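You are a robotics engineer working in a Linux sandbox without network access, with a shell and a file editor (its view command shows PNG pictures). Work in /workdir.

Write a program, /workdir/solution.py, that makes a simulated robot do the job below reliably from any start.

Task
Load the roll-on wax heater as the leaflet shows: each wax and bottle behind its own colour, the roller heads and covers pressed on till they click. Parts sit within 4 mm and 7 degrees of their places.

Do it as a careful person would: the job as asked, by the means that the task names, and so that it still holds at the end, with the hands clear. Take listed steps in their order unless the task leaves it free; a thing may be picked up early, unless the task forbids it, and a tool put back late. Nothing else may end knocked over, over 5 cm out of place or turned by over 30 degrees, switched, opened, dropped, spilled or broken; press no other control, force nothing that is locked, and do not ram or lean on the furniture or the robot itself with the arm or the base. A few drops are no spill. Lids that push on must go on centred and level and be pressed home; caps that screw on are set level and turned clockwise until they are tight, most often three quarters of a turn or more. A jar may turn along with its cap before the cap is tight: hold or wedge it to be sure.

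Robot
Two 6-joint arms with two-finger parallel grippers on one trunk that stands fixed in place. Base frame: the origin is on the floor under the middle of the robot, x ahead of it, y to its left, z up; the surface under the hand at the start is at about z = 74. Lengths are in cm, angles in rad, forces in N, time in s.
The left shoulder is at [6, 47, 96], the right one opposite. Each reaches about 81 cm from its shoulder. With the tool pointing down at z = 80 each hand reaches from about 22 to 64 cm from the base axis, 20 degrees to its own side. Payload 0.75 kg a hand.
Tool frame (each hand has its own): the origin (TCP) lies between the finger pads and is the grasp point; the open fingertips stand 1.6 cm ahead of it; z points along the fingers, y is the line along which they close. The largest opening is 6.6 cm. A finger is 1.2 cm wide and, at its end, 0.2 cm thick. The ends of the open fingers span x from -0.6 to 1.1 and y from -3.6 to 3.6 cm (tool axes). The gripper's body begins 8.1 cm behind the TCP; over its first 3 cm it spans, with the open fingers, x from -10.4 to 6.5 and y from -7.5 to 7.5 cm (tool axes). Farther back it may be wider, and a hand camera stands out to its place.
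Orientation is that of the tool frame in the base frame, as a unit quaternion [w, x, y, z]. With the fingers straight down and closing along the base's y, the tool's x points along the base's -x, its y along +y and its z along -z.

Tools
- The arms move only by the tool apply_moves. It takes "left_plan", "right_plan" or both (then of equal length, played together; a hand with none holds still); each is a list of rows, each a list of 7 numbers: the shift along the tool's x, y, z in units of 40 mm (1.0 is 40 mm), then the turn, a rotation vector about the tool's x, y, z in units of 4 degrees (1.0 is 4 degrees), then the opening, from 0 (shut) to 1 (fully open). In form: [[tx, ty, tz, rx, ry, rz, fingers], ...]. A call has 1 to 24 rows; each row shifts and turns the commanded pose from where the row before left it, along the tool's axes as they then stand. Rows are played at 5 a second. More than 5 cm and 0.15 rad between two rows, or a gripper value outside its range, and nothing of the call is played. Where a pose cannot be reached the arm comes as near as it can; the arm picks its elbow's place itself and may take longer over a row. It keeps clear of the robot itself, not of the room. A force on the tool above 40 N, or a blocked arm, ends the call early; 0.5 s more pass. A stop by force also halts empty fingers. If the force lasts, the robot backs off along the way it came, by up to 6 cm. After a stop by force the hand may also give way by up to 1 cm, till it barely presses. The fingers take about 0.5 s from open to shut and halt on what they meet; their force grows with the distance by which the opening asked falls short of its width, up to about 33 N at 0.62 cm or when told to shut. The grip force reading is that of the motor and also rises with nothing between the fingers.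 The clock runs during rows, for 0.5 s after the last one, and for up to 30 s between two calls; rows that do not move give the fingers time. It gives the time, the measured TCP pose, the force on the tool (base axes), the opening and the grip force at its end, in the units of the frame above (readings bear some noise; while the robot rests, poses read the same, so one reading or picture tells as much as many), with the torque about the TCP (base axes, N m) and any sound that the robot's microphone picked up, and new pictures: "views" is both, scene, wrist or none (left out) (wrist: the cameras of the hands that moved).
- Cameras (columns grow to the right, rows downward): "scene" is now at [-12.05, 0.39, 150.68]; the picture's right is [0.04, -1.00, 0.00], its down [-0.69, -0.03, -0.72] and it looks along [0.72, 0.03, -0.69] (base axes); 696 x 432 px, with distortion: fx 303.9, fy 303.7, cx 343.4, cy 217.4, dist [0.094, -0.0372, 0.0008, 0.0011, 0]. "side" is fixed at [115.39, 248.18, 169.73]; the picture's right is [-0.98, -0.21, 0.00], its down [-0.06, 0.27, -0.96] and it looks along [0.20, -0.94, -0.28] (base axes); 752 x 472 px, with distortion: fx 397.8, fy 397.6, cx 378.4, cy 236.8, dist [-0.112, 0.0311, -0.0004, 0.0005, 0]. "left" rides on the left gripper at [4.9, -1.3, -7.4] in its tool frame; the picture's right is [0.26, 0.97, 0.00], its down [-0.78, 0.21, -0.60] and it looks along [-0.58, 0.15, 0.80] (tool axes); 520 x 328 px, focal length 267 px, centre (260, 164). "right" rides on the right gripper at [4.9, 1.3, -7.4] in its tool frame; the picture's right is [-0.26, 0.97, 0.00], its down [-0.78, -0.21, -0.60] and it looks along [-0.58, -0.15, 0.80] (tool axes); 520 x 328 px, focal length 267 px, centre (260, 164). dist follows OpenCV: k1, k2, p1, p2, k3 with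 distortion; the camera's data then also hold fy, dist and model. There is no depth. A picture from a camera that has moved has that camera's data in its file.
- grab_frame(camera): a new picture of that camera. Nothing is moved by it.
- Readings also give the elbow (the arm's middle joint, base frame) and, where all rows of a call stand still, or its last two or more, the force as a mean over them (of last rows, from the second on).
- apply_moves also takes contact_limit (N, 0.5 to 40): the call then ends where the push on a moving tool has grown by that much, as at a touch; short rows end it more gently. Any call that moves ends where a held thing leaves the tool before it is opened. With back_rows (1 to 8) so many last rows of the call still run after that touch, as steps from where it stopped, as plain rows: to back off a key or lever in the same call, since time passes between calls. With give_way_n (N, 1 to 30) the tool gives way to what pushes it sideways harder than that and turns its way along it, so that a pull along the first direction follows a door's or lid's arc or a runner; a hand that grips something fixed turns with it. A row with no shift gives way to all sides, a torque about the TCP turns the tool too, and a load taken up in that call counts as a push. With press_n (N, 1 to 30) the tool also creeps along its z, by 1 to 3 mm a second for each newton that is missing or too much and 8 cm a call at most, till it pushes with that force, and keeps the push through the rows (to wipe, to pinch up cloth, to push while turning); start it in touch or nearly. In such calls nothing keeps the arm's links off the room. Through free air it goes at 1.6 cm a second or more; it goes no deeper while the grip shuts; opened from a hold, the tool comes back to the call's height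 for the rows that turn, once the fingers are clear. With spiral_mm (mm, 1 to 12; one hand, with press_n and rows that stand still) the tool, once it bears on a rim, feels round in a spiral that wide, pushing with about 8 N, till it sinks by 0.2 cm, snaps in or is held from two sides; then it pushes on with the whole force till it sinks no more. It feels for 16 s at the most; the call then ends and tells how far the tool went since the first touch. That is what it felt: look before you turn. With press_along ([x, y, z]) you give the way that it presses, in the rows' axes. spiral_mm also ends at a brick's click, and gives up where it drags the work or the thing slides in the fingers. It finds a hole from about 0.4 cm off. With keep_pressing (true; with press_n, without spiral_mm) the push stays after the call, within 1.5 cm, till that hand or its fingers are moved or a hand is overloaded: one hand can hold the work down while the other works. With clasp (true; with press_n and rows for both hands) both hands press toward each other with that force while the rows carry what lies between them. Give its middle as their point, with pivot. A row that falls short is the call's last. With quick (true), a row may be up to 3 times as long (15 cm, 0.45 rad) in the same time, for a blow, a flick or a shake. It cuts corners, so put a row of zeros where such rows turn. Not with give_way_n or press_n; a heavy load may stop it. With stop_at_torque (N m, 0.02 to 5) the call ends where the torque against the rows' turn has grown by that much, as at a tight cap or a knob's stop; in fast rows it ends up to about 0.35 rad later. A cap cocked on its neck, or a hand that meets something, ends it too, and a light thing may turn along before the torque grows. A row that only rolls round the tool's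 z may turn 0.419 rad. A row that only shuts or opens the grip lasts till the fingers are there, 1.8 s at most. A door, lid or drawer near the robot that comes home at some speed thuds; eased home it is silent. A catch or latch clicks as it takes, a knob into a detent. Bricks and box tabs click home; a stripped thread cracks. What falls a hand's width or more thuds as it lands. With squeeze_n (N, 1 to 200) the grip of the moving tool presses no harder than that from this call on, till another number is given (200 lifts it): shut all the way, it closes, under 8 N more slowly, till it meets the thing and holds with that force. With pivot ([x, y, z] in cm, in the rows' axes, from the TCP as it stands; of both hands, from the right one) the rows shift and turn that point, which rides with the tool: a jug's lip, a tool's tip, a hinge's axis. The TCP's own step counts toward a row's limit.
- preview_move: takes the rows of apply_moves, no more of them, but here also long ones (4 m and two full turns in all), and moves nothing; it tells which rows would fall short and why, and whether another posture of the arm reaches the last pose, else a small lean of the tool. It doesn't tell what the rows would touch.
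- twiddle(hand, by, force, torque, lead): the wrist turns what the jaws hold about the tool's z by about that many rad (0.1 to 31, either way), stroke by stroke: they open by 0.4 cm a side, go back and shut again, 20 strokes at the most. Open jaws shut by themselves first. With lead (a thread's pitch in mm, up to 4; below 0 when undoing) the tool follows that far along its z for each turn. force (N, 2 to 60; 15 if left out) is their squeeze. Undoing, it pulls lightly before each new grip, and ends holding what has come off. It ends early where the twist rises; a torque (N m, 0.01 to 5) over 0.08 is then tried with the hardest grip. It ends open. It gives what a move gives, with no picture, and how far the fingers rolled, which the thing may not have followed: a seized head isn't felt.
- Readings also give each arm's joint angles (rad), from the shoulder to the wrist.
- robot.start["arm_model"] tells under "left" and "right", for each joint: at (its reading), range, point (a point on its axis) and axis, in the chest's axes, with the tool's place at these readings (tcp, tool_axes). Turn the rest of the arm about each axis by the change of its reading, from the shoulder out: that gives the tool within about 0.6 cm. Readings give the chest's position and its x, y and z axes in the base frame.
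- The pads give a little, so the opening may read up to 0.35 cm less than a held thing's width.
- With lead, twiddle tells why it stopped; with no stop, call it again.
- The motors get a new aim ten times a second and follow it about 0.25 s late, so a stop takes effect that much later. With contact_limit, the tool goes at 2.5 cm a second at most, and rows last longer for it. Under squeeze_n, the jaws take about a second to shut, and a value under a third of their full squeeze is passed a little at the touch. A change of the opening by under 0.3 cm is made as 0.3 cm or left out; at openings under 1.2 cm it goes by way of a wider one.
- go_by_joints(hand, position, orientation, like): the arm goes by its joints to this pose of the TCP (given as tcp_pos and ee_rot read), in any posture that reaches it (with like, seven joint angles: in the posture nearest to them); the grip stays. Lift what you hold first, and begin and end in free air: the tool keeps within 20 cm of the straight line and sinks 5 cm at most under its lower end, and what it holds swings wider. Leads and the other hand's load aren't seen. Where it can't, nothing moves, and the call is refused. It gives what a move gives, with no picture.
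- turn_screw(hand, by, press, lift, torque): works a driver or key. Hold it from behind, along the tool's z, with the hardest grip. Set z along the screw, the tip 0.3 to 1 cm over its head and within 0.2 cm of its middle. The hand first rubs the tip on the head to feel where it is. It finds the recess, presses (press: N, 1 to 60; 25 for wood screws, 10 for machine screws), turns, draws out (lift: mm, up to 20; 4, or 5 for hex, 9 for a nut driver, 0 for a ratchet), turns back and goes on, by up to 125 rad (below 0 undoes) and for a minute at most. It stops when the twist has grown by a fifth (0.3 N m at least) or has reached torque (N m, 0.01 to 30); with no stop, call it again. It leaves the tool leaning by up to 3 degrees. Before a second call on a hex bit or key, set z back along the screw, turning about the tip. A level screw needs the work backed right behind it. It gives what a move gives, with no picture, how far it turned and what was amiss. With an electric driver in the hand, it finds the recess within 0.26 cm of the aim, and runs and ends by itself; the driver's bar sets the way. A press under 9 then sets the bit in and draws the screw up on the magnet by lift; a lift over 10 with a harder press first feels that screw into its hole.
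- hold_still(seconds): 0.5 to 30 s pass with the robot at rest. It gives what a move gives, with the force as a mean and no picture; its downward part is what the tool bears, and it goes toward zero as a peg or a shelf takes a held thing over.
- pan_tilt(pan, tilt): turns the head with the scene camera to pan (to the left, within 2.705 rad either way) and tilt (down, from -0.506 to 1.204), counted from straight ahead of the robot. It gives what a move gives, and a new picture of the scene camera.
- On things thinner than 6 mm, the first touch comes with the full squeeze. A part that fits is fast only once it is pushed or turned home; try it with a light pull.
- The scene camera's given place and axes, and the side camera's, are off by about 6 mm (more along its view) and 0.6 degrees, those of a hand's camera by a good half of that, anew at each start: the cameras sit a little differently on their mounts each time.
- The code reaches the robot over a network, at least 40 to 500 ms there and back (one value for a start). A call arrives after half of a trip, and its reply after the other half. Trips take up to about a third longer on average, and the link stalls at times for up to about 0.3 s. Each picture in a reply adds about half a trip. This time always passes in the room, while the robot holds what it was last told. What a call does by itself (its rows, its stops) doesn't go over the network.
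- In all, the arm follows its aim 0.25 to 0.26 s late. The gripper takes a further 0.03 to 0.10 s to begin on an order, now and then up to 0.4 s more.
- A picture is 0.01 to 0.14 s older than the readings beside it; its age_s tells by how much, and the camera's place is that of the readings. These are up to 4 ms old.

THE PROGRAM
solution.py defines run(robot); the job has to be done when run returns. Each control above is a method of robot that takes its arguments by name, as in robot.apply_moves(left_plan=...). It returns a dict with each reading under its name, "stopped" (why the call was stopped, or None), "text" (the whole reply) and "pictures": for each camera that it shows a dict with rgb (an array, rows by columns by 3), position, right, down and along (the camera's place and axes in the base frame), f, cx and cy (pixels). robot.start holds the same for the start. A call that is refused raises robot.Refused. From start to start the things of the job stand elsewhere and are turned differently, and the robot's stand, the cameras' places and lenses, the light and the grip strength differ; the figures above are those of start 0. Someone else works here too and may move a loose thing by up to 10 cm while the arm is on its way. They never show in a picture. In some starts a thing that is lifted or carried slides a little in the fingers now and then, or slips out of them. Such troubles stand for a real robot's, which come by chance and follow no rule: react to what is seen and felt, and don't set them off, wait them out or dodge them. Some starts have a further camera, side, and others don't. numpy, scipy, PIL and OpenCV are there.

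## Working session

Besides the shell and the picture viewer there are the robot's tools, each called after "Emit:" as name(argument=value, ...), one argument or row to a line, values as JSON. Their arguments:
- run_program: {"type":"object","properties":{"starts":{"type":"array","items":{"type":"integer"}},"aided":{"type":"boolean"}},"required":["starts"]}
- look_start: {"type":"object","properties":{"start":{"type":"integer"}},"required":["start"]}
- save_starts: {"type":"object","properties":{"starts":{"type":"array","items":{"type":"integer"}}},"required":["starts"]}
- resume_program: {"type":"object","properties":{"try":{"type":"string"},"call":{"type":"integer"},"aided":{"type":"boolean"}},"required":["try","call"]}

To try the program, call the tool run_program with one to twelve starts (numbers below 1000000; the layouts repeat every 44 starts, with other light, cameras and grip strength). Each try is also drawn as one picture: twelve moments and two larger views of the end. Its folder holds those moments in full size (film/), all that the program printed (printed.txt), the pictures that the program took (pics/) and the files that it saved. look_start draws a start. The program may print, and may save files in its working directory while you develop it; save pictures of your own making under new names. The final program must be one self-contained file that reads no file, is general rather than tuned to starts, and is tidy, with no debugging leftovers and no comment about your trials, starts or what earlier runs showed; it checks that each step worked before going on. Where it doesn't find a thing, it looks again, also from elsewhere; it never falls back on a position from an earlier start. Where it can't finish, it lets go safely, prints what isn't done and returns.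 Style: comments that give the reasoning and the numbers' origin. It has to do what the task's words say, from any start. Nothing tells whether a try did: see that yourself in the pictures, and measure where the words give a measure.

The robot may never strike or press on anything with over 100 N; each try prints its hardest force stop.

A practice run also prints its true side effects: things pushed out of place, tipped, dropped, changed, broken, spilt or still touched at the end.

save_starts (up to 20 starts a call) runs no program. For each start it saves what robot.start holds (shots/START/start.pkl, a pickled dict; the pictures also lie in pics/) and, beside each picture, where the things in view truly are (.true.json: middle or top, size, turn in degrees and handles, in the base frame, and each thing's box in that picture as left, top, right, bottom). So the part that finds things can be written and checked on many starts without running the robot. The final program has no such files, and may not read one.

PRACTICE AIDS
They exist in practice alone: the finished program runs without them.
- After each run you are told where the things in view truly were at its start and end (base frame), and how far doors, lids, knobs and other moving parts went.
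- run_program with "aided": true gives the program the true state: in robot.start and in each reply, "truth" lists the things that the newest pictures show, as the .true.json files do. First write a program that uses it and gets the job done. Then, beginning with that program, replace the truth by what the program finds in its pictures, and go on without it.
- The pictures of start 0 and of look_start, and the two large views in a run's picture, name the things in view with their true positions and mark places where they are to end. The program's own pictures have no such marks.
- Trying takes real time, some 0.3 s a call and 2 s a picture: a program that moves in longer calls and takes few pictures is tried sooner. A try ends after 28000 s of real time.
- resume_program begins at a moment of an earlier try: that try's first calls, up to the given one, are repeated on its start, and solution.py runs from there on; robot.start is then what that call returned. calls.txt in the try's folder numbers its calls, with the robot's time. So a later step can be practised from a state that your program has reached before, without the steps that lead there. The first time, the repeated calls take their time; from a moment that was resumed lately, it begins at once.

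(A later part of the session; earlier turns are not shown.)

```bash
cd /workdir; cat src/c_seek.py src/d_arm.py src/e_eye.py
```

```text
def attitudes(shape, step, fallen):
    """The ways that a shape can stand, or also lie, at yaws `step` degrees apart."""
    upright = [turn(EZ, yaw) for yaw in range(0, 1 if shape.round else 180, step)]
    return upright + [turn(EZ, yaw) @ R for R in shape.rests[1:] for yaw in range(0, 360, step) if fallen]


def seeds(view, shape, centre, reach, fallen):
    """Places on the table that cover all where the picture has the shape's colours."""
    shifts = grid(EX, EY, reach, 0.7)
    # Beyond the work area lie the leaflet and the floor, whose colours are those of the parts.
    shifts = shifts[np.all((centre + shifts >= AREA[0]) & (centre + shifts <= AREA[1]), axis=1)]
    scores = np.zeros(len(shifts))
    for R in attitudes(shape, 45, fallen) if len(shifts) else ():
        rows = np.c_[shape.resting(R, centre).carry(shape.spots[:, :3]), shape.spots[:, 3], np.ones(len(shape.spots))]
        scores = np.maximum(scores, look_up(view, view.colour_maps, rows, shifts))
    places = []
    while len(places) < 20 and scores.max(initial=0) > 0.35:
        best = shifts[np.argmax(scores)]
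        places.append(centre + best)
        scores[np.linalg.norm(shifts - best, axis=1) < 3] = 0
    return places


def seek(view, shape, poses, reach, screens=(), spread=sigmas(0.7, 8, 1.0, 0.1), tries=1):
    """The best of these poses of a shape, shifted level by up to `reach`: a fitted, rated body."""
    guesses = [Body(shape, pose, spread) for pose in poses]
    distance = np.linalg.norm(guesses[0].middle - view.camera.p)
    small = view.reduced(distance)
    shifts = grid(EX, EY, reach, 1.5 * distance / small.focal[0])
    for body in guesses:
        edges, colours = scan(small, [body], [body, *screens], shifts, least=0.4)
        best = np.argmax(edges + 0.6 * colours)
        body.pose = body.prior = body.pose.shifted(shifts[best])
        body.score = edges[best] + 0.6 * colours[best]
    guesses = sorted(guesses, key=lambda b: -b.score)[:tries]
    for body in guesses:
        still = copy.copy(view)
        still.prior, still.spread = view.frame, sigmas(0.01, 0.01, 0.01, 0.01)
        fit([still], [body], screens, (2.5, 1.6, 1.0) if small.width == view.width else (4, 2.5, 1.6, 1.0))
        rate(view, body, screens)
    return max(guesses, key=lambda b: b.score)


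def examine(views, shape, place, screens):
    """The best pose near a place for a part that may have fallen over; `real` if it is there.

    Where no attitude of rest fits, it may be propped on something: the best is then jostled."""
    loose, chance = sigmas(5, 8, 1.0, 0.5), np.random.default_rng(0)

    def judged(pose):
        body, trials = Body(shape, pose, loose), [copy.copy(view) for view in views]
        for trial in trials:
            lock(trial, [body], screens, reach=1.5, rolls=[0], tries=1)
        fit(trials, [body], screens, (3, 2, 1.3, 1))
        ratings = []
        for trial in trials:
            rate(trial, body, screens)
            ratings.append((body.edges, body.colours))
        body.edges, body.colours = np.mean(ratings, 0)
        # The rim of a tray or the leaflet's print can bring these two shares up to 1.0 together.
        body.real = body.support + body.edges > 1.04 and body.shown > 50 and body.colours > 0.3
        return body

    best = max((judged(seek(view, shape, [shape.resting(turn(EZ, yaw) @ R, place) for yaw in range(0, 360, 15)],
                            3.5, screens, loose, 3).pose) for view in views for R in shape.rests), key=merit)
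    for _ in range(12):
        if best.real or best.colours < 0.5:
            break
        poses = [shape.resting(turn(chance.normal(size=3), chance.uniform(0, 50)) @ best.pose.R,
                               np.r_[best.middle[:2], place[2] + chance.uniform(0, 0.8)]) for _ in range(30)]
        best = max([best] + [judged(seek(view, shape, poses, 2.5, screens, loose, 3).pose) for view in views], key=merit)
    return best


def refind(view, bodies, screens, spread, reach=2.5, tries=6):
    """Fits standing bodies, whose places are some cm off together, and a view that leans by degrees.

    From above, a part is a nest of like rectangles that a fit easily mistakes for each other. So
    it starts from several guesses, and that one wins whose edges are there most and missed least."""
    start, guesses = view.frame, []
    distance = min(np.linalg.norm(b.middle - view.camera.p) for b in bodies)
    shifts = grid(EX, EY, reach, 1.5 * distance / view.reduced(distance).focal[0])
    for lean, yaw in itertools.product(((0, 0), (3, 0), (-3, 0), (0, 3), (0, -3)), (0, 3.5, -3.5)):
        view.frame = start.moved(np.r_[np.radians([*lean, yaw]), 0, 0, 0])
        edges, colours = scan(view.reduced(distance), bodies, [*bodies, *screens], shifts, least=0.4)
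        best = np.argmax(edges + 0.3 * colours)
        guesses.append((edges[best] + 0.3 * colours[best], view.frame, shifts[best]))
    results = []
    for _, view.frame, shift in sorted(guesses, key=lambda g: -g[0])[:tries]:
        seen = [Body(b.shape, b.pose.shifted(shift), spread) for b in bodies]
        fit([view], seen, screens, (5, 3.5, 2.3, 1.5, 1))
        results.append((sum(map(merit, seen)), view.frame, seen))
    _, view.frame, seen = max(results, key=lambda r: r[0])
    for _ in range(2):
        for k, body in enumerate(seen):
            if body.support < 0.75:
                poses = [Pose(body.pose.p, turn(EZ, yaw) @ body.pose.R) for yaw in (0, -5, 5)]
                again = seek(view, body.shape, poses, 1.5, [*seen[:k], *seen[k + 1:], *screens])
                again.spread = spread
                seen[k] = max(body, again, key=merit)
        fit([view], seen, screens, (2.3, 1.5, 1, 0.8))
    for k, body in enumerate(seen):
        rate(view, body, [*seen[:k], *seen[k + 1:], *screens])
        # From straight above little of a part's colour shows; where it is expected, its edges will do.
        body.real |= body.support > 0.68 and body.edges > 0.38 and body.shown > 30
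    return seen


def rate(view, body, screens):
    """Leaves on a fitted body a score, and `real`: whether both its edges and colours are there."""
    small = view.reduced(np.linalg.norm(body.middle - view.camera.p))
    body.edges, body.colours = (s[0] for s in scan(small, [body], [body, *screens], np.zeros((1, 3))))
    # A corner of a thing matches by chance more easily than the whole of it.
    body.score = (body.edges + 0.5 * body.colours) * body.shown / (body.shown + 12)
    body.real = body.score > 0.45 and body.edges > 0.25 and body.colours > 0.3
    return body.real


def detect(view, shapes, centre, reach, known=(), fallen=False):
    """All things of these shapes that stand, or also lie, within reach of a place; best first.

    What mostly shares its pixels, or its ground, with a better or known thing is a part of that."""
    kept, taken = [], np.zeros_like(view.free, np.uint8)
    for body in known:
        taken |= view.patch(body.corners)

    def best_at(shape, place):
        poses = [shape.resting(R, np.r_[place[:2], centre[2]]) for R in attitudes(shape, 15, fallen)]
        return seek(view, shape, poses, 2.8, [*known, *kept], tries=3 if fallen else 1)

    found = [best_at(shape, place) for shape in shapes for place in seeds(view, shape, centre, reach, fallen)]
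    for body in sorted(found, key=lambda b: -b.score):
        if body.score < 0.35 or any(clash(body, other) for other in [*kept, *known]):
            continue
        if (view.patch(body.corners) & taken).any():
            # The things found since may hide a part of this one.
            body = best_at(body.shape, body.middle)
        own = view.patch(body.corners) * view.free
        if body.real and (own & taken).sum() < 0.7 * own.sum() \
                and not any(clash(body, other) for other in [*kept, *known]):
            kept.append(body)
            taken |= own
    return kept


def clash(a, b):
    """Whether two resting bodies are nearer than real things can be, give or take a centimetre."""
    outlines = [cv2.convexHull(np.float32(x.corners[:, :2])) for x in (a, b)]
    return cv2.intersectConvexConvex(*outlines)[0] > min(map(cv2.contourArea, outlines)) / 4 \
        or np.linalg.norm((a.middle - b.middle)[:2]) < (a.shape.size[1] + b.shape.size[1]) / 2 + 0.6


# -------------------------------------------------------------------- arms
DOWN = np.diag([-1.0, 1.0, -1.0])
WIDEST = 6.6


class Trouble(Exception):
    """A step did not go as it should."""


class Contact(Trouble):
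    """A move was ended by the force on the tool."""


class Arm:
    """One arm. Poses given to it are true ones; it allows for the errors of its readings.

    Joints, in rad: waist, upper arm from the vertical, bend of the elbow, forearm roll, wrist
    pitch, tool roll. The last three meet in one point, so the joints follow in closed form."""
    # The ranges of robot.start["arm_model"] with a margin. Below 25 degrees of bend the elbow is
    # too near its full stretch, and below 20 degrees of pitch the two rolls fall in line.
    LOWEST = np.radians([-120, -60, 25, -165, 20, -168])
    HIGHEST = np.radians([120, 78, 150, 165, 122, 168])
    # Friction holds each joint this far short of its command (rad, going down and going up),
    # and the motors give way by this stiffness (N cm per rad). Both are read off the readings.
    LAG = np.array([[-2, -14, -7, -3, -3, -4], [2, 7, 6, 3, 4, 4]]) / 1000
    STIFFNESS = np.array([60, 240, 220, 25, 110, 10]) * 100.0
    # The longest step of a row (cm, rad): within the limits of apply_moves, and gentle to a load.
    STRIDE, SWING = 3.0, 0.12

    def __init__(self, robot, name):
        self.robot, self.name = robot, name
        self.side = 1 if name == "left" else -1
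        model = robot.start["arm_model"][name]
        points = np.array(model["point"] + [model["tcp"]]) + robot.start["chest position"]
        self.shoulder = points[1]
        self.upper, self.fore, self.hand = np.linalg.norm(np.diff(points[[1, 3, 5, 7]], axis=0), axis=1)
        self.note(robot.start)
        self.command = self.aim = self.read
        self.fingers, self.clicked = 1.0, False
        self.lag, self.trim, self.trimmed = np.zeros(6), np.zeros(6), 0
        self.error = (np.zeros(3), np.eye(3))
        self.errors = [(self.joints(self.read), self.error)]

    def note(self, reply):
        w, x, y, z = reply[self.name + "_ee_rot"]
        self.read = Pose(reply[self.name + "_tcp_pos"], Rotation.from_quat([x, y, z, w]).as_matrix())
        self.width = reply[self.name + "_opening"]
        self.force = np.array(reply[self.name + "_force"], float)

    def wrist(self, pose):
        return pose.p - self.hand * pose.R[:, 2]

    def joints(self, pose):
        way = self.wrist(pose) - self.shoulder
        span = np.linalg.norm(way)
        waist, slope = np.arctan2(way[1], way[0]), np.arccos(way[2] / span)
        upper, fore = (slope + s * np.arccos(min((a * a + span * span - b * b) / (2 * a * span), 1))
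                       for s, a, b in ((-1, self.upper, self.fore), (1, self.fore, self.upper)))
        wrist = Rotation.from_euler("ZY", [waist, fore]).inv() * Rotation.from_matrix(pose.R)
        return np.r_[waist, upper, fore - upper, wrist.as_euler("ZYZ")]

    def forward(self, q):
        """The tool's pose at these joints, and how its twist follows from their changes."""
        upper, fore = Rotation.from_euler("ZY", [[q[0], q[1]], [q[0], q[1] + q[2]]]).as_matrix()
        R = fore @ Rotation.from_euler("ZYZ", q[3:]).as_matrix()
        elbow = self.shoulder + self.upper * upper[:, 2]
        wrist = elbow + self.fore * fore[:, 2]
        tool = Pose(wrist + self.hand * R[:, 2], R)
        axes = np.array([EZ, upper[:, 1], upper[:, 1], fore[:, 2], fore @ (-np.sin(q[3]), np.cos(q[3]), 0), R[:, 2]])
        levers = tool.p - np.array([self.shoulder, self.shoulder, elbow, wrist, wrist, wrist])
        return tool, np.c_[axes, np.cross(axes, levers)].T

    def leeway(self, pose):
        """How many degrees are left at this true pose to the joint that is nearest to its limit."""
        q = self.joints(self.as_read(pose))
        return np.degrees(np.minimum(q - self.LOWEST, self.HIGHEST - q).min())

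    def reaches(self, pose, spare=0.0):
        return self.leeway(pose) > spare

    def recalled(self, pose):
        """The readings' error (shift, turn in tool axes) as seen in the likest posture; newer wins."""
        q = self.joints(pose)
        ages = np.arange(len(self.errors))[::-1]
        gaps = [np.linalg.norm(q - known) for known, _ in self.errors] + 0.15 * ages / (ages + 5.0)
        return self.errors[np.argmin(gaps)][1]

    def learn(self, view):
        """Keeps the error of the readings that a fitted picture of this hand shows."""
        self.error = (view.frame.p - view.read.p, view.read.R.T @ view.frame.R)
        self.errors.append((self.joints(view.read), self.error))

    def as_true(self, pose):
        return Pose(pose.p + self.error[0], pose.R @ self.error[1])

    def as_read(self, pose, error=None):
        shift, twist = error or self.error
        return Pose(pose.p - shift, pose.R @ twist.T)

    @property
    def pose(self):
        return self.as_true(self.read)

    def between(self, a, b, stride):
        """Poses from a to b. The wrist goes straight, which keeps it within reach; the tool turns
        as it would by even steps of the joints, which keeps those within their ranges."""
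        qa, qb, wa, wb = self.joints(a), self.joints(b), self.wrist(a), self.wrist(b)
        turning = np.linalg.norm(b.twist_from(a)[:3]) > 0.5 or np.abs(qb - qa).max() > 2.5
        for count in range(1, 200):
            poses = [a]
            for s in np.arange(1, count + 1) / count:
                R = self.forward(qa + s * (qb - qa))[0].R if turning else a.moved(s * b.twist_from(a)).R
                poses.append(Pose(wa + s * (wb - wa) + self.hand * R[:, 2], R))
            steps = np.array([n.twist_from(m) for m, n in zip(poses, poses[1:])])
            if np.all(np.linalg.norm(steps.reshape(-1, 2, 3), axis=2) <= (self.SWING, stride)):
                return poses[1:]

    def play(self, commands, still=0, **options):
        """Commands these poses row by row and rests for `still` rows. Gives the last reply."""
        path = [self.command, *commands]
        path += path[-1:] * still
        rows = [[*map(float, np.r_[step.p, np.degrees(rotvec(step.R))] / 4), float(self.fingers)]
                for step in (a.inverse() * b for a, b in itertools.pairwise(path))]
        self.command, views = path[-1], options.pop("views", "none")
        for first in range(0, len(rows), 24):
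            reply = self.robot.apply_moves(**{self.name + "_plan": rows[first:first + 24]}, **options,
                                           views=views if first + 24 >= len(rows) else "none")
            self.note(reply)
            self.clicked |= any(word in str(reply.get("heard")) for word in ("snap", "click"))
            if reply["stopped"] or "out of reach" in reply["text"]:
                why = reply["stopped"] or "out of reach"
                # A call that ends early leaves the command where the tool is, or level with it on its way.
                self.command = self.aim = self.read
                row = re.search(r"row (\d+).*on the row's line", why)
                if row and commands:
                    last = min(first + int(row[1]), len(commands))
                    way = unit(path[last].p - path[last - 1].p)
                    self.command = path[last].shifted(way * (way @ (self.read.p - path[last].p)))
                raise (Contact if "force" in why else Trouble)(f"the {self.name} arm: {why.split(';')[0]}")
        return reply

    def catch_up(self):
        """In free air the tool rests within 1.5 cm and 2.5 degrees of its aim. If it is farther off,
        a stop has left the command elsewhere than was thought."""
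        miss = self.read.twist_from(self.aim)
        if np.linalg.norm(miss[:3]) > np.radians(2.5) or np.linalg.norm(miss[3:]) > 1.5:
            self.command, self.aim = self.command.moved(miss), self.read

    def lead(self, start, aim, push=(0, 0, 0)):
        """The command that brings the tool from `start` to `aim` against the joints' friction,
        and there pushes with the force `push` (N, base axes).

        A joint with less than one step of its encoder to go (1.5 mrad) keeps its present lead."""
        q = self.joints(aim)
        way = q - self.joints(start)
        self.lag = np.select([way < -0.0015, way > 0.0015], self.LAG, self.lag)
        give = self.forward(q)[1][3:].T @ push / self.STIFFNESS
        return self.forward(q + self.lag + give)[0].moved(self.trim)

    def go(self, *poses, stride=STRIDE, push=(0, 0, 0), **options):
        """Moves through these true poses, to within a few millimetres."""
        aims = [self.as_read(pose) for pose in poses]
        if not all(self.reaches(pose, -4) for pose in poses):
            raise Trouble(f"a pose is beyond the {self.name} arm's reach")
        if np.linalg.norm(aims[-1].p - self.read.p) > 15:
            self.trim, self.trimmed = np.zeros(6), 0
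        commands = [self.command]
        for aim in aims:
            start = ([self.aim] + self.between(self.aim, aim, stride))[-2]
            commands += self.between(commands[-1], self.lead(start, aim, push), stride)
            self.aim = aim
        return self.play(commands[1:], still=1, **options)

    def meets(self, *poses, **options):
        """Moves like `go`; gives whether a force ended the move."""
        try:
            self.go(*poses, **options)
        except Contact:
            return True
        return False

    def run_up(self, pose, heading):
        """Poses by which every joint comes to `pose` from the side that it leaves behind when the
        tool goes on along `heading`. So its friction and its play act alike each time."""
        q = self.joints(pose)
        onward = np.r_[np.sign(self.joints(pose.shifted(heading)) - q)[:5], 1]
        back = self.forward(q - onward * (0.004, 0.016, 0.012, 0.005, 0.006, 0.025))[0]
        return back, back, pose

    def settle(self, pose, heading, **options):
        """Comes to a pose in free air, and trims away the mean of the misses so far.

        Each call ends about 1 mm and 0.3 degrees off by chance, so a later miss counts for less."""
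        reply = self.go(*self.run_up(pose, heading), stride=1.0, **options)
        self.trim = self.trim + self.aim.twist_from(self.read) / (self.trimmed + 1.3)
        self.trimmed = min(self.trimmed + 1, 2)
        return reply

    def steady(self, pose):
        """Settles twice from above at a new place, where earlier misses count for little."""
        self.trimmed = 0
        for _ in range(2):
            self.settle(pose, -EZ)

    def feel_round(self):
        """Presses down and lets the robot's spiral search take the held part from a rim into its hole."""
        # A search that has found the hole ends as a stop.
        with suppress(Trouble):
            self.play([], still=2, press_n=9, spiral_mm=4, press_along=list(map(float, -self.pose.R[2])))
            # One that runs out of time leaves the command aside, where it has last led the tool.
            aside = self.read.twist_from(self.aim) * (1, 1, 1, 1, 1, 0)
            self.command, self.aim = self.command.moved(aside), self.aim.moved(aside)

    def pulled_in(self, pose):
        """The pose, shifted level toward the shoulder as far as the arm's length asks."""
        for _ in range(40):
            if self.joints(self.as_read(pose))[2] > self.LOWEST[2] + 0.05:
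                break
            pose = pose.shifted(0.5 * unit((self.shoulder - self.wrist(pose)) * (1, 1, 0)))
        return pose

    def grip(self, width, **options):
        """Sets the opening (cm) and waits for the fingers."""
        self.fingers = np.clip(width / WIDEST, 0, 1)
        return self.play([], still=3, **options)


# ------------------------------------------------------------------- hands
class Hand(Arm):
    """An arm with its camera and with what it holds (`hold` is that part's pose in the tool)."""
    FOREARM = block_shape((7, 7, 33))

    def __init__(self, robot, name):
        super().__init__(robot, name)
        self.mount = self.held = self.hold = self.across = None

    @property
    def grips(self):
        """Whether the opening is the width `across` the part; the pads give by up to 0.35 cm."""
        return -0.5 < self.width - self.across < 0.25 and self.width < WIDEST - 0.1

    def calibrate(self, picture):
        """Finds how the camera really sits on the hand, from the outline of the open fingers."""
        view = View(picture, self.read, sigmas(0.4, 0.4, 0.35, 0.5))
        view.prior, view.mount, results = view.mount, Pose(), []
        fingers = Body(finger_outline(), Pose())
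        # The camera is 9 cm from the fingers: 3 mm along its view shift each of them by 3 pixels.
        for depth in np.linspace(-1.2, 1.2, 9):
            view.frame = view.prior.shifted(depth * view.prior.R[:, 2])
            lock(view, [fingers], reach=1.2, rolls=[0])
            fit([view], [fingers], blurs=(2, 1.3, 0.8))
            results.append((fingers.support, view.frame))
        self.mount = max(results, key=lambda r: r[0])[1]

    def view(self, reply=None):
        """The hand camera's picture in a reply, or a new one."""
        picture = (reply or self.robot.grab_frame(camera=self.name))["pictures"][self.name]
        # The readings are off by degrees, but they place the TCP to 2 or 3 mm.
        view = View(picture, self.read, sigmas(3, 3, 0.25, 0.25))
        view.mount, view.watching = self.mount, False
        view.frame, view.prior = self.pose, Pose(self.read.p, self.pose.R)
        covered = sum(view.patch(view.frame.carry([c for z in (1.7, -5) for c in finger_corners(self.width, side, z)]))
                      for side in (-1, 1))
        view.free = cv2.dilate(covered, np.ones((7, 7), np.uint8)) == 0
        return view

    def facing(self, target):
        """The azimuth from the shoulder to a point."""
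        return np.degrees(np.arctan2(*(target - self.shoulder)[1::-1]))

    def aimed(self, target, azimuth, elevation, distance, below=0):
        """The pose whose camera looks at the target toward this azimuth, from this far above.

        The target then lies `below` degrees from the picture's middle, away from the fingers."""
        ray = turn(EZ, azimuth) @ turn(EY, elevation) @ EX
        # The camera's axis is tipped 36 degrees from the tool's z. It sits to one side: a nearly
        # level ray passes midway between the fingers if it is turned by 9 degrees.
        aside = 9 * self.side * (elevation < 50)
        R = turn(EZ, azimuth - aside) @ turn(EY, elevation - below - 54) @ DOWN
        return Pose(target - distance * ray - R @ self.mount.p, R)

    def bodies(self, pose=None, width=None):
        """The gripper, the forearm and what is held, as they stand now or would at this pose."""
        pose = pose or self.pose
        q = self.joints(pose)
        fore = Rotation.from_euler("ZY", [q[0], q[1] + q[2]]).as_matrix()
        bodies = [Body(gripper_shape(round(width or self.width, 1)), pose),
                  Body(self.FOREARM, Pose(self.wrist(pose) - self.fore * fore[:, 2], fore))]
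        return bodies + ([Body(self.held.shape, pose * self.hold)] if self.held else [])
```

```bash
cd /workdir; cat src/f_table.py src/g_survey.py
```

```text
# ------------------------------------------------------------------ the table
class Kind:
    """A kind of part. Heights count from its foot.

    tips: how far down the fingertips come. They take it across its thickness, and stay above
    what receives it.
    rest: how high it sits on what receives it. entry: how far above that it first meets it.
    over: how far above that it is clear of all that it has to pass on the way."""

    def __init__(self, name, shape, tips, rest, entry, over=0, clicks=False):
        self.name, self.shape, self.tips, self.rest = name, shape, tips, rest
        self.entry, self.over, self.clicks, self.thickness = entry, max(over, entry), clicks, shape.size[1]
        # The fingers thicken outward, so among neighbours they open by no more than 9 mm a side.
        self.opening = self.thickness + 1.8
        self.yaws = range(0, 360, 30 if shape.round else 180)

    @lru_cache(maxsize=None)
    def grip(self, yaw, tilt, tip=0):
        """The tool in the part's frame: tilted about the line of closing, tipped across it."""
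        R = turn(EZ, yaw) @ turn(EX, tip) @ turn(EY, tilt) @ DOWN
        return Pose((0, 0, self.tips - fingertip(turn(EY, tilt) @ DOWN)[2]), R)


class Seat:
    """A place in or on a receiver: the dock, or the part in the seat `below`.

    It is filled only once that seat is, and the one that it shuts in (`after`)."""

    def __init__(self, name, kind, below=None, at=(0, 0), after=None):
        self.name, self.kind, self.below, self.after = name, kind, below, after or below
        self.offset, self.part, self.done = Pose((*at, kind.rest)), None, False
        self.foot = self.offset.p + (below.foot if below else 0)
        # Of the work on it: the hand, its turn at the seat, and the other hand's poses for watching.
        self.hand = self.attitude = self.posts = None


def leaflet():
    """All seats in the leaflet's order. Within a step, the parts nearer in their tray come first."""
    piece = Kind("hand piece", piece_shape(), 5.0, PLATE, RIM - PLATE)
    head = Kind("roller head", head_shape(), 0.3, 9.8, 1.0, clicks=True)
    cover = Kind("cover", cover_shape(), 3.0, 7.8, 0.7, over=5.4, clicks=True)
    pieces = {wax: Seat(f"{wax} hand piece", piece, at=SOCKETS[wax]) for wax in WAXES}
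    cartridges = {wax: Seat(f"{wax} cartridge", Kind("cartridge", cartridge_shape(wax), 8.4, FLOOR, 8.5 - FLOOR),
                            pieces[wax]) for wax in ("aloe", "honey", "rose")}
    heads = {wax: Seat(f"{wax} roller head", head, cartridges[wax]) for wax in WAXES[::-1]}
    covers = [Seat(f"{wax} cover", cover, pieces[wax], after=heads[wax]) for wax in WAXES[::-1]]
    bottles = [Seat(f"{colour} bottle", Kind("bottle", bottle_shape(colour), 4.2, PLATE, RIM - PLATE), at=at)
               for colour, at in RINGS.items()]
    return [*pieces.values(), *cartridges.values(), *heads.values(), *covers, *bottles]


class Table:
    """What stands where, and the ways of the hands through it."""
    PLINTH = Body(plinth_shape(), Pose((6, 0, TABLE)))
    # The trays themselves are not modelled: a hand in free air stays above their rims.
    RIMS = TABLE + 1.2

    def __init__(self, robot):
        self.robot = robot
        self.hands = [Hand(robot, name) for name in ("left", "right")]
        for hand in self.hands:
            hand.calibrate(robot.start["pictures"][hand.name])
        self.seats, self.loose, self.dock, self.aisle = leaflet(), [], None, 0
        self.failures = []

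    @contextmanager
    def reported(self, step):
        """Ends a step that goes wrong, and says why."""
        try:
            yield
        except (Trouble, self.robot.Refused) as trouble:
            print(f"{step}: {trouble}")

    def other(self, hand):
        return self.hands[hand is self.hands[0]]

    @property
    def loaded(self):
        """The dock and the parts on it."""
        return ([self.dock] if self.dock else []) + [seat.part for seat in self.seats if seat.part]

    def things(self, *without):
        return [body for body in self.loaded + self.loose if body not in without]

    def place_of(self, seat):
        return (seat.below.part if seat.below else self.dock).pose * seat.offset

    def room(self, hand, pose, others=None):
        """How far a hand at this pose is from all things and from the other hand, or from `others`."""
        own = hand.bodies(pose)
        others = self.other(hand).bodies() if others is None else others
        lowest = min(body.pose.carry(body.shape.hull)[:, 2].min() for body in own)
        return gap(own, [*self.things(), self.PLINTH, *others], min(lowest - self.RIMS, 5))

    def raised(self, hand, pose, room, way=EZ, others=()):
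        """The pose, moved along `way` till the hand has this much room."""
        for height in np.arange(0, 22, 0.5):
            higher = hand.pulled_in(pose.shifted(height * way))
            if self.room(hand, higher, others) >= room:
                break
        return higher

    def travel(self, hand, goal, **options):
        """Brings a hand to a pose in free air, by the least detour that keeps 2.5 cm from everything.

        A detour goes up, or to the hand's own side, which is away from the other hand."""
        hand.catch_up()
        hand.error = hand.recalled(goal)
        start, goal = hand.as_true(hand.aim), hand.pulled_in(goal)
        least = min(2.5, self.room(hand, start) - 0.2, self.room(hand, goal) - 0.2)
        routes = []
        for rise, aside in [(None, 0), *sorted(itertools.product((0, 3, 6, 10, 15), (0, 4, 9)), key=sum)]:
            route = [goal]
            if rise is not None:
                top = max(start.p[2], goal.p[2]) + rise
                route[:0] = [hand.pulled_in(pose.shifted((0, aside * hand.side, top - pose.p[2]))) for pose in (start, goal)]
            if not all(hand.reaches(pose, -3) for pose in route):
                continue
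            spare = 0
            for pose in (pose for a, b in zip([start] + route, route) for pose in hand.between(a, b, 2.5)):
                # Only the first and last 4 cm may be as tight as the ends are.
                at_end = min(np.linalg.norm(pose.p - end.p) for end in (start, goal)) < 4
                spare = min(spare, self.room(hand, pose) - (least if at_end else 2.5))
                if spare < -1.2:
                    break
            routes.append((spare, route))
            if spare == 0:
                break
        spare, route = max(routes, key=lambda r: r[0], default=(-np.inf, None))
        if spare < -1.2:
            raise Trouble(f"the {hand.name} hand has no free way")
        return hand.go(*route, **options)

    def carry(self, hand, goal):
        """Travels with a part, which is kept low till 14 cm from the goal so that it cannot fall far.

        The way has a centimetre more of room than others, for the arm's sag under the load."""
        hand.catch_up()
        steps = [hand.as_true(hand.aim)]
        for pose in hand.between(steps[0], goal, 2.5):
            pose = self.raised(hand, pose.shifted((steps[-1].p[2] - pose.p[2]) * EZ), 3.5)
            if np.linalg.norm((pose.p - goal.p)[:2]) < 14 or not hand.reaches(pose) or self.room(hand, pose) < 3.5:
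                break
            rise = pose.p[2] - steps[-1].p[2]
            steps += [steps[-1].shifted(rise * EZ), pose] if rise > 0.7 else [pose]
        if steps[1:]:
            hand.go(*steps[1:])
        self.travel(hand, goal)

    def park(self, hand):
        """Beside its own shoulder a hand is out of the other's way and of the head camera's view."""
        place = Pose((24, 52 * hand.side, 100), DOWN)
        if np.linalg.norm(hand.pose.p - place.p) > 3:
            self.travel(hand, place)


class Surveyor(Table):
    """Finds the dock and the loose parts."""
    STANDING = sigmas(0.2, 10, 2, 0.1)

    def find_dock(self):
        """Finds the dock to a centimetre, wherever it stands between the trays or before them."""
        for hand in self.hands:
            self.park(hand)
        shape = dock_shape([(seat.kind.shape, seat.foot) for seat in self.seats if seat.part])
        dock = self.dock_from_head(shape) or self.dock_from_hands(shape)
        if dock is None:
            raise Trouble("the dock is not to be seen")
        self.move_load(standing(*dock.pose.p[:2], TABLE, dock.pose.yaw))

    @staticmethod
    def spot(view, shape, places):
        """The likeliest pose of the dock, at any yaw, within 15 cm of one of these places."""
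        tries = [seek(view, shape, [standing(x, y, TABLE, yaw) for yaw in range(0, 360, 6)], 15) for x, y in places]
        return max(tries, key=lambda body: body.edges + 0.3 * body.colours)

    def dock_from_head(self, shape):
        """The head camera shows the whole table at once. A stand without a head refuses to turn it."""
        with suppress(self.robot.Refused):
            for pan, tilt in ((0, 0.9), (0.2, 1.05), (-0.2, 0.75)):
                picture = self.robot.pan_tilt(pan=pan, tilt=tilt)["pictures"]["scene"]
                view = View(picture, Pose(picture["position"]), sigmas(0.6, 0.6, 0.6, 0.6))
                dock = self.spot(view, shape, itertools.product((32, 52), (-8, 12)))
                if dock.support > 0.5 and dock.edges > 0.2:
                    return dock
        return None

    def dock_from_hands(self, shape):
        """From 44 cm a hand's camera shows most of the dock past the fingers.

        Its turn is known only to some degrees, but its place to millimetres: so the pictures of
        both hands are fitted together."""
        last = [self.dock.pose.p[:2]] if self.dock else []
        for place in [*last, (52, 4), (32, 0), (48, 17), (48, -12)]:
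            sightings = []
            for hand in (hand for hand in self.hands if not hand.held):
                target, hand.fingers = np.r_[place, TABLE], 1
                pose = hand.aimed(target, hand.facing(target), 60, 44, 15)
                view = hand.view(self.travel(hand, self.raised(hand, pose, 3), views="wrist"))
                self.park(hand)
                dock = self.spot(view, shape, [place])
                dock.spread = sigmas(0.05, 10, 5, 0.03)
                fit([view], [dock], blurs=(5, 3.5, 2.3, 1.5, 1))
                if rate(view, dock, ()):
                    sightings.append((view, dock))
            if sightings:
                best = max((dock for _, dock in sightings), key=merit)
                views = []
                for view, dock in sightings:
                    if np.linalg.norm(dock.corners - best.corners, axis=1).max() < 9:
                        view.frame = best.pose * dock.pose.inverse() * view.frame
                        views.append(view)
                fit(views, [best])
                return best
        return None

    def move_load(self, pose):
        """Takes note that the dock, with all that is on it, now stands at this pose."""
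        self.dock = self.dock or Body(dock_shape(), pose)
        change = pose * self.dock.pose.inverse()
        for body in self.loaded:
            body.pose = body.prior = change * body.pose

    def missing(self):
        """For each shape, how many loose parts the open seats still ask for."""
        wanted = Counter(seat.kind.shape for seat in self.seats if not seat.part)
        return wanted - Counter(body.shape for body in self.loose)

    def survey(self):
        """Finds the loose parts.

        From the head, parts in a row hide each other, so the hands look down on them: at places
        13 cm apart, which is the width of the view between the fingers. If that leaves parts
        missing or faint, they look again from between these places, and at the table's near half."""
        found = []
        for x, first, azimuth in ((55, 5, 0), (58, 11, 12), (40, 2, -12), (30, 22, 0)):
            for hand in self.hands:
                for y in range(first, 56, 13):
                    target = np.array([x, y * hand.side + 2, TRAY + 4])
                    pose = hand.pulled_in(hand.aimed(target, azimuth * hand.side, 66, 32))
                    found += self.look_down(hand, self.raised(hand, pose, 3))
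                self.park(hand)
            # What only looks like a part, such as a lamp mirrored in a cover, seldom does so twice.
            trust = {body: body.score + 0.08 * any(
                other is not body and other.shape is body.shape and clash(body, other) for other in found) for body in found}
            self.loose = []
            for body in sorted(found, key=trust.get, reverse=True):
                if self.missing()[body.shape] and not any(clash(body, other) for other in self.things()):
                    self.loose.append(body)
            if not self.missing() and min(map(trust.get, self.loose)) > 0.65:
                break
        # The dock stands in an aisle between the two trays.
        ys = np.array([body.pose.p[1] for body in self.loose]) - self.dock.pose.p[1]
        self.aisle = self.dock.pose.p[1] + (ys[ys > 0].min(initial=32) + ys[ys < 0].max(initial=-32)) / 2

    def look_down(self, hand, pose):
        """The loose parts in a picture from this pose, placed by what it shows of the hand's errors."""
        view = hand.view(self.travel(hand, pose, views="wrist"))
        anchors = []
        if Trace(view, self.dock, self.loaded).weight.sum() > 100:
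            if lock(view, self.loaded, reach=4) > 0.55:
                anchors = [Body(self.dock.shape, self.dock.pose, sigmas(0.1, 0.7, 0.8, 0.05))]
            else:
                view.frame = view.prior
        shapes = {seat.kind.shape: None for seat in self.seats if not seat.part}
        middle = view.ground(view.centre, TRAY)[0]
        for _ in range(2):
            before = view.frame
            found = detect(view, shapes, middle, 30, self.loaded)
            for body in found:
                body.spread = self.STANDING
            # That the parts stand upright on one level shows how the hand truly leans.
            fit([view], found + anchors, blurs=(3, 2, 1.3, 1))
            if np.linalg.norm(view.frame.twist_from(before)[:3]) < np.radians(1.5):
                break
        if anchors or len(found) >= 3:
            hand.learn(view)
        return found

    def confirm(self, hand, reply, part):
        """Brings a loose part and its neighbours up to date, or marks those astray that have gone."""
        view = hand.view(reply)
        group = [body for body in self.loose if body is part or np.linalg.norm(body.pose.p - part.pose.p) < 16
                 and Trace(view, body, self.things()).weight.sum() > 12]
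        seen = refind(view, group, self.things(*group), self.STANDING)
        found = seen[group.index(part)].real
        for old, new in zip(group, seen):
            # A neighbour may be half hidden, so it takes more to call it gone.
            old.astray = not new.real and (old is part or new.shown > 30 and new.score < 0.3)
            if found and new.real:
                old.pose = old.prior = new.pose
        if any(body.astray for body in group):
            raise Trouble("a part is no longer where it was")
        hand.learn(view)

    def find_strays(self, wanted):
        """Looks for each part that has gone astray, and for one of the wanted shape if none is known."""
        for stray in [body for body in self.loose if body.astray]:
            self.search(stray)
        if not any(body.shape is wanted for body in self.loose):
            self.search(Body(wanted, Pose((45, self.aisle, TABLE))))

    def search(self, stray):
        """Looks over the table for a part in any attitude, beginning where it was last.

        A second sweep looks between the places of the first, and from the side."""
        if stray in self.loose:
            self.loose.remove(stray)
        last, looks, tried = stray.middle[:2], [], []
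        for xs, first, azimuth in (((25, 40, 55, 66), -52, 0), ((32, 47, 60), -45, 25)):
            places = sorted(itertools.product(xs, range(first, 53, 13)), key=lambda p: np.linalg.norm(p - last))
            looks += [(x, y, azimuth) for x, y in [last, *places]]
        for x, y, azimuth in looks:
            hand = self.hands[int(y < 0)]
            self.park(self.other(hand))
            hand.fingers = 1
            pose = hand.aimed(np.array([x, y, TRAY + 2]), -azimuth * hand.side, 70, 31, 5)
            pose = self.raised(hand, hand.pulled_in(pose), 3)
            if not hand.reaches(pose):
                continue
            with self.reported("looking for a part"):
                view = self.righted(hand, self.travel(hand, pose, views="wrist"))
                middle = view.ground(view.centre, TABLE + 0.2)[0]
                for guess in detect(view, [stray.shape], middle, 26, self.things(), fallen=True):
                    if all(np.linalg.norm((*guess.middle, azimuth) - place) > 2.5 for place in tried):
                        tried.append(np.r_[guess.middle, azimuth])
                        if part := self.inspect(hand, guess, stray):
                            return self.loose.append(part)

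    def righted(self, hand, reply):
        """A picture of this hand, set right by the known things if it shows enough of them."""
        view = hand.view(reply)
        known = [body for body in self.things() if not body.astray and Trace(view, body, self.things()).weight.sum() > 15]
        if len(known) > 1 or self.dock in known:
            if lock(view, known, self.things(*known), reach=3.5) > 0.55:
                hand.learn(view)
                view.prior, view.spread = view.frame, sigmas(1, 1, 0.25, 0.25)
            else:
                view.frame = view.prior
        return view

    def inspect(self, hand, guess, stray):
        """The part that two close pictures from different sides show at this guess, or None."""
        views, target, guess.astray = [], guess.middle, True
        self.loose.append(guess)
        try:
            for side in (1, -1):
                for off, elevation in itertools.product((45, 30, 15, 0), (55, 45, 35)):
                    pose = hand.aimed(target, hand.facing(target) + side * off, elevation, 17 + guess.shape.size[2] / 2, 8)
                    pose = self.raised(hand, pose, 2.5, unit(pose.carry(hand.mount.p) - target))
                    if hand.reaches(pose, 2) and np.linalg.norm(pose.carry(hand.mount.p) - target) < 27:
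                        views.append(self.righted(hand, self.travel(hand, pose, views="wrist")))
                        break
        finally:
            self.loose.remove(guess)
        part = views and examine(views, guess.shape, np.r_[target[:2], TABLE + 0.2], self.things())
        if not part or not part.real or any(clash(part, other) for other in self.things()):
            return None
        if part.shape.clear and part.pose.R[:, 2] @ stray.pose.R[:, 2] < 0:
            # A cover looks the same from both ends, so what was last known of it decides.
            part.pose = part.pose * Pose(part.shape.size[2] * EZ, turn(EX, 180))
        return part
```

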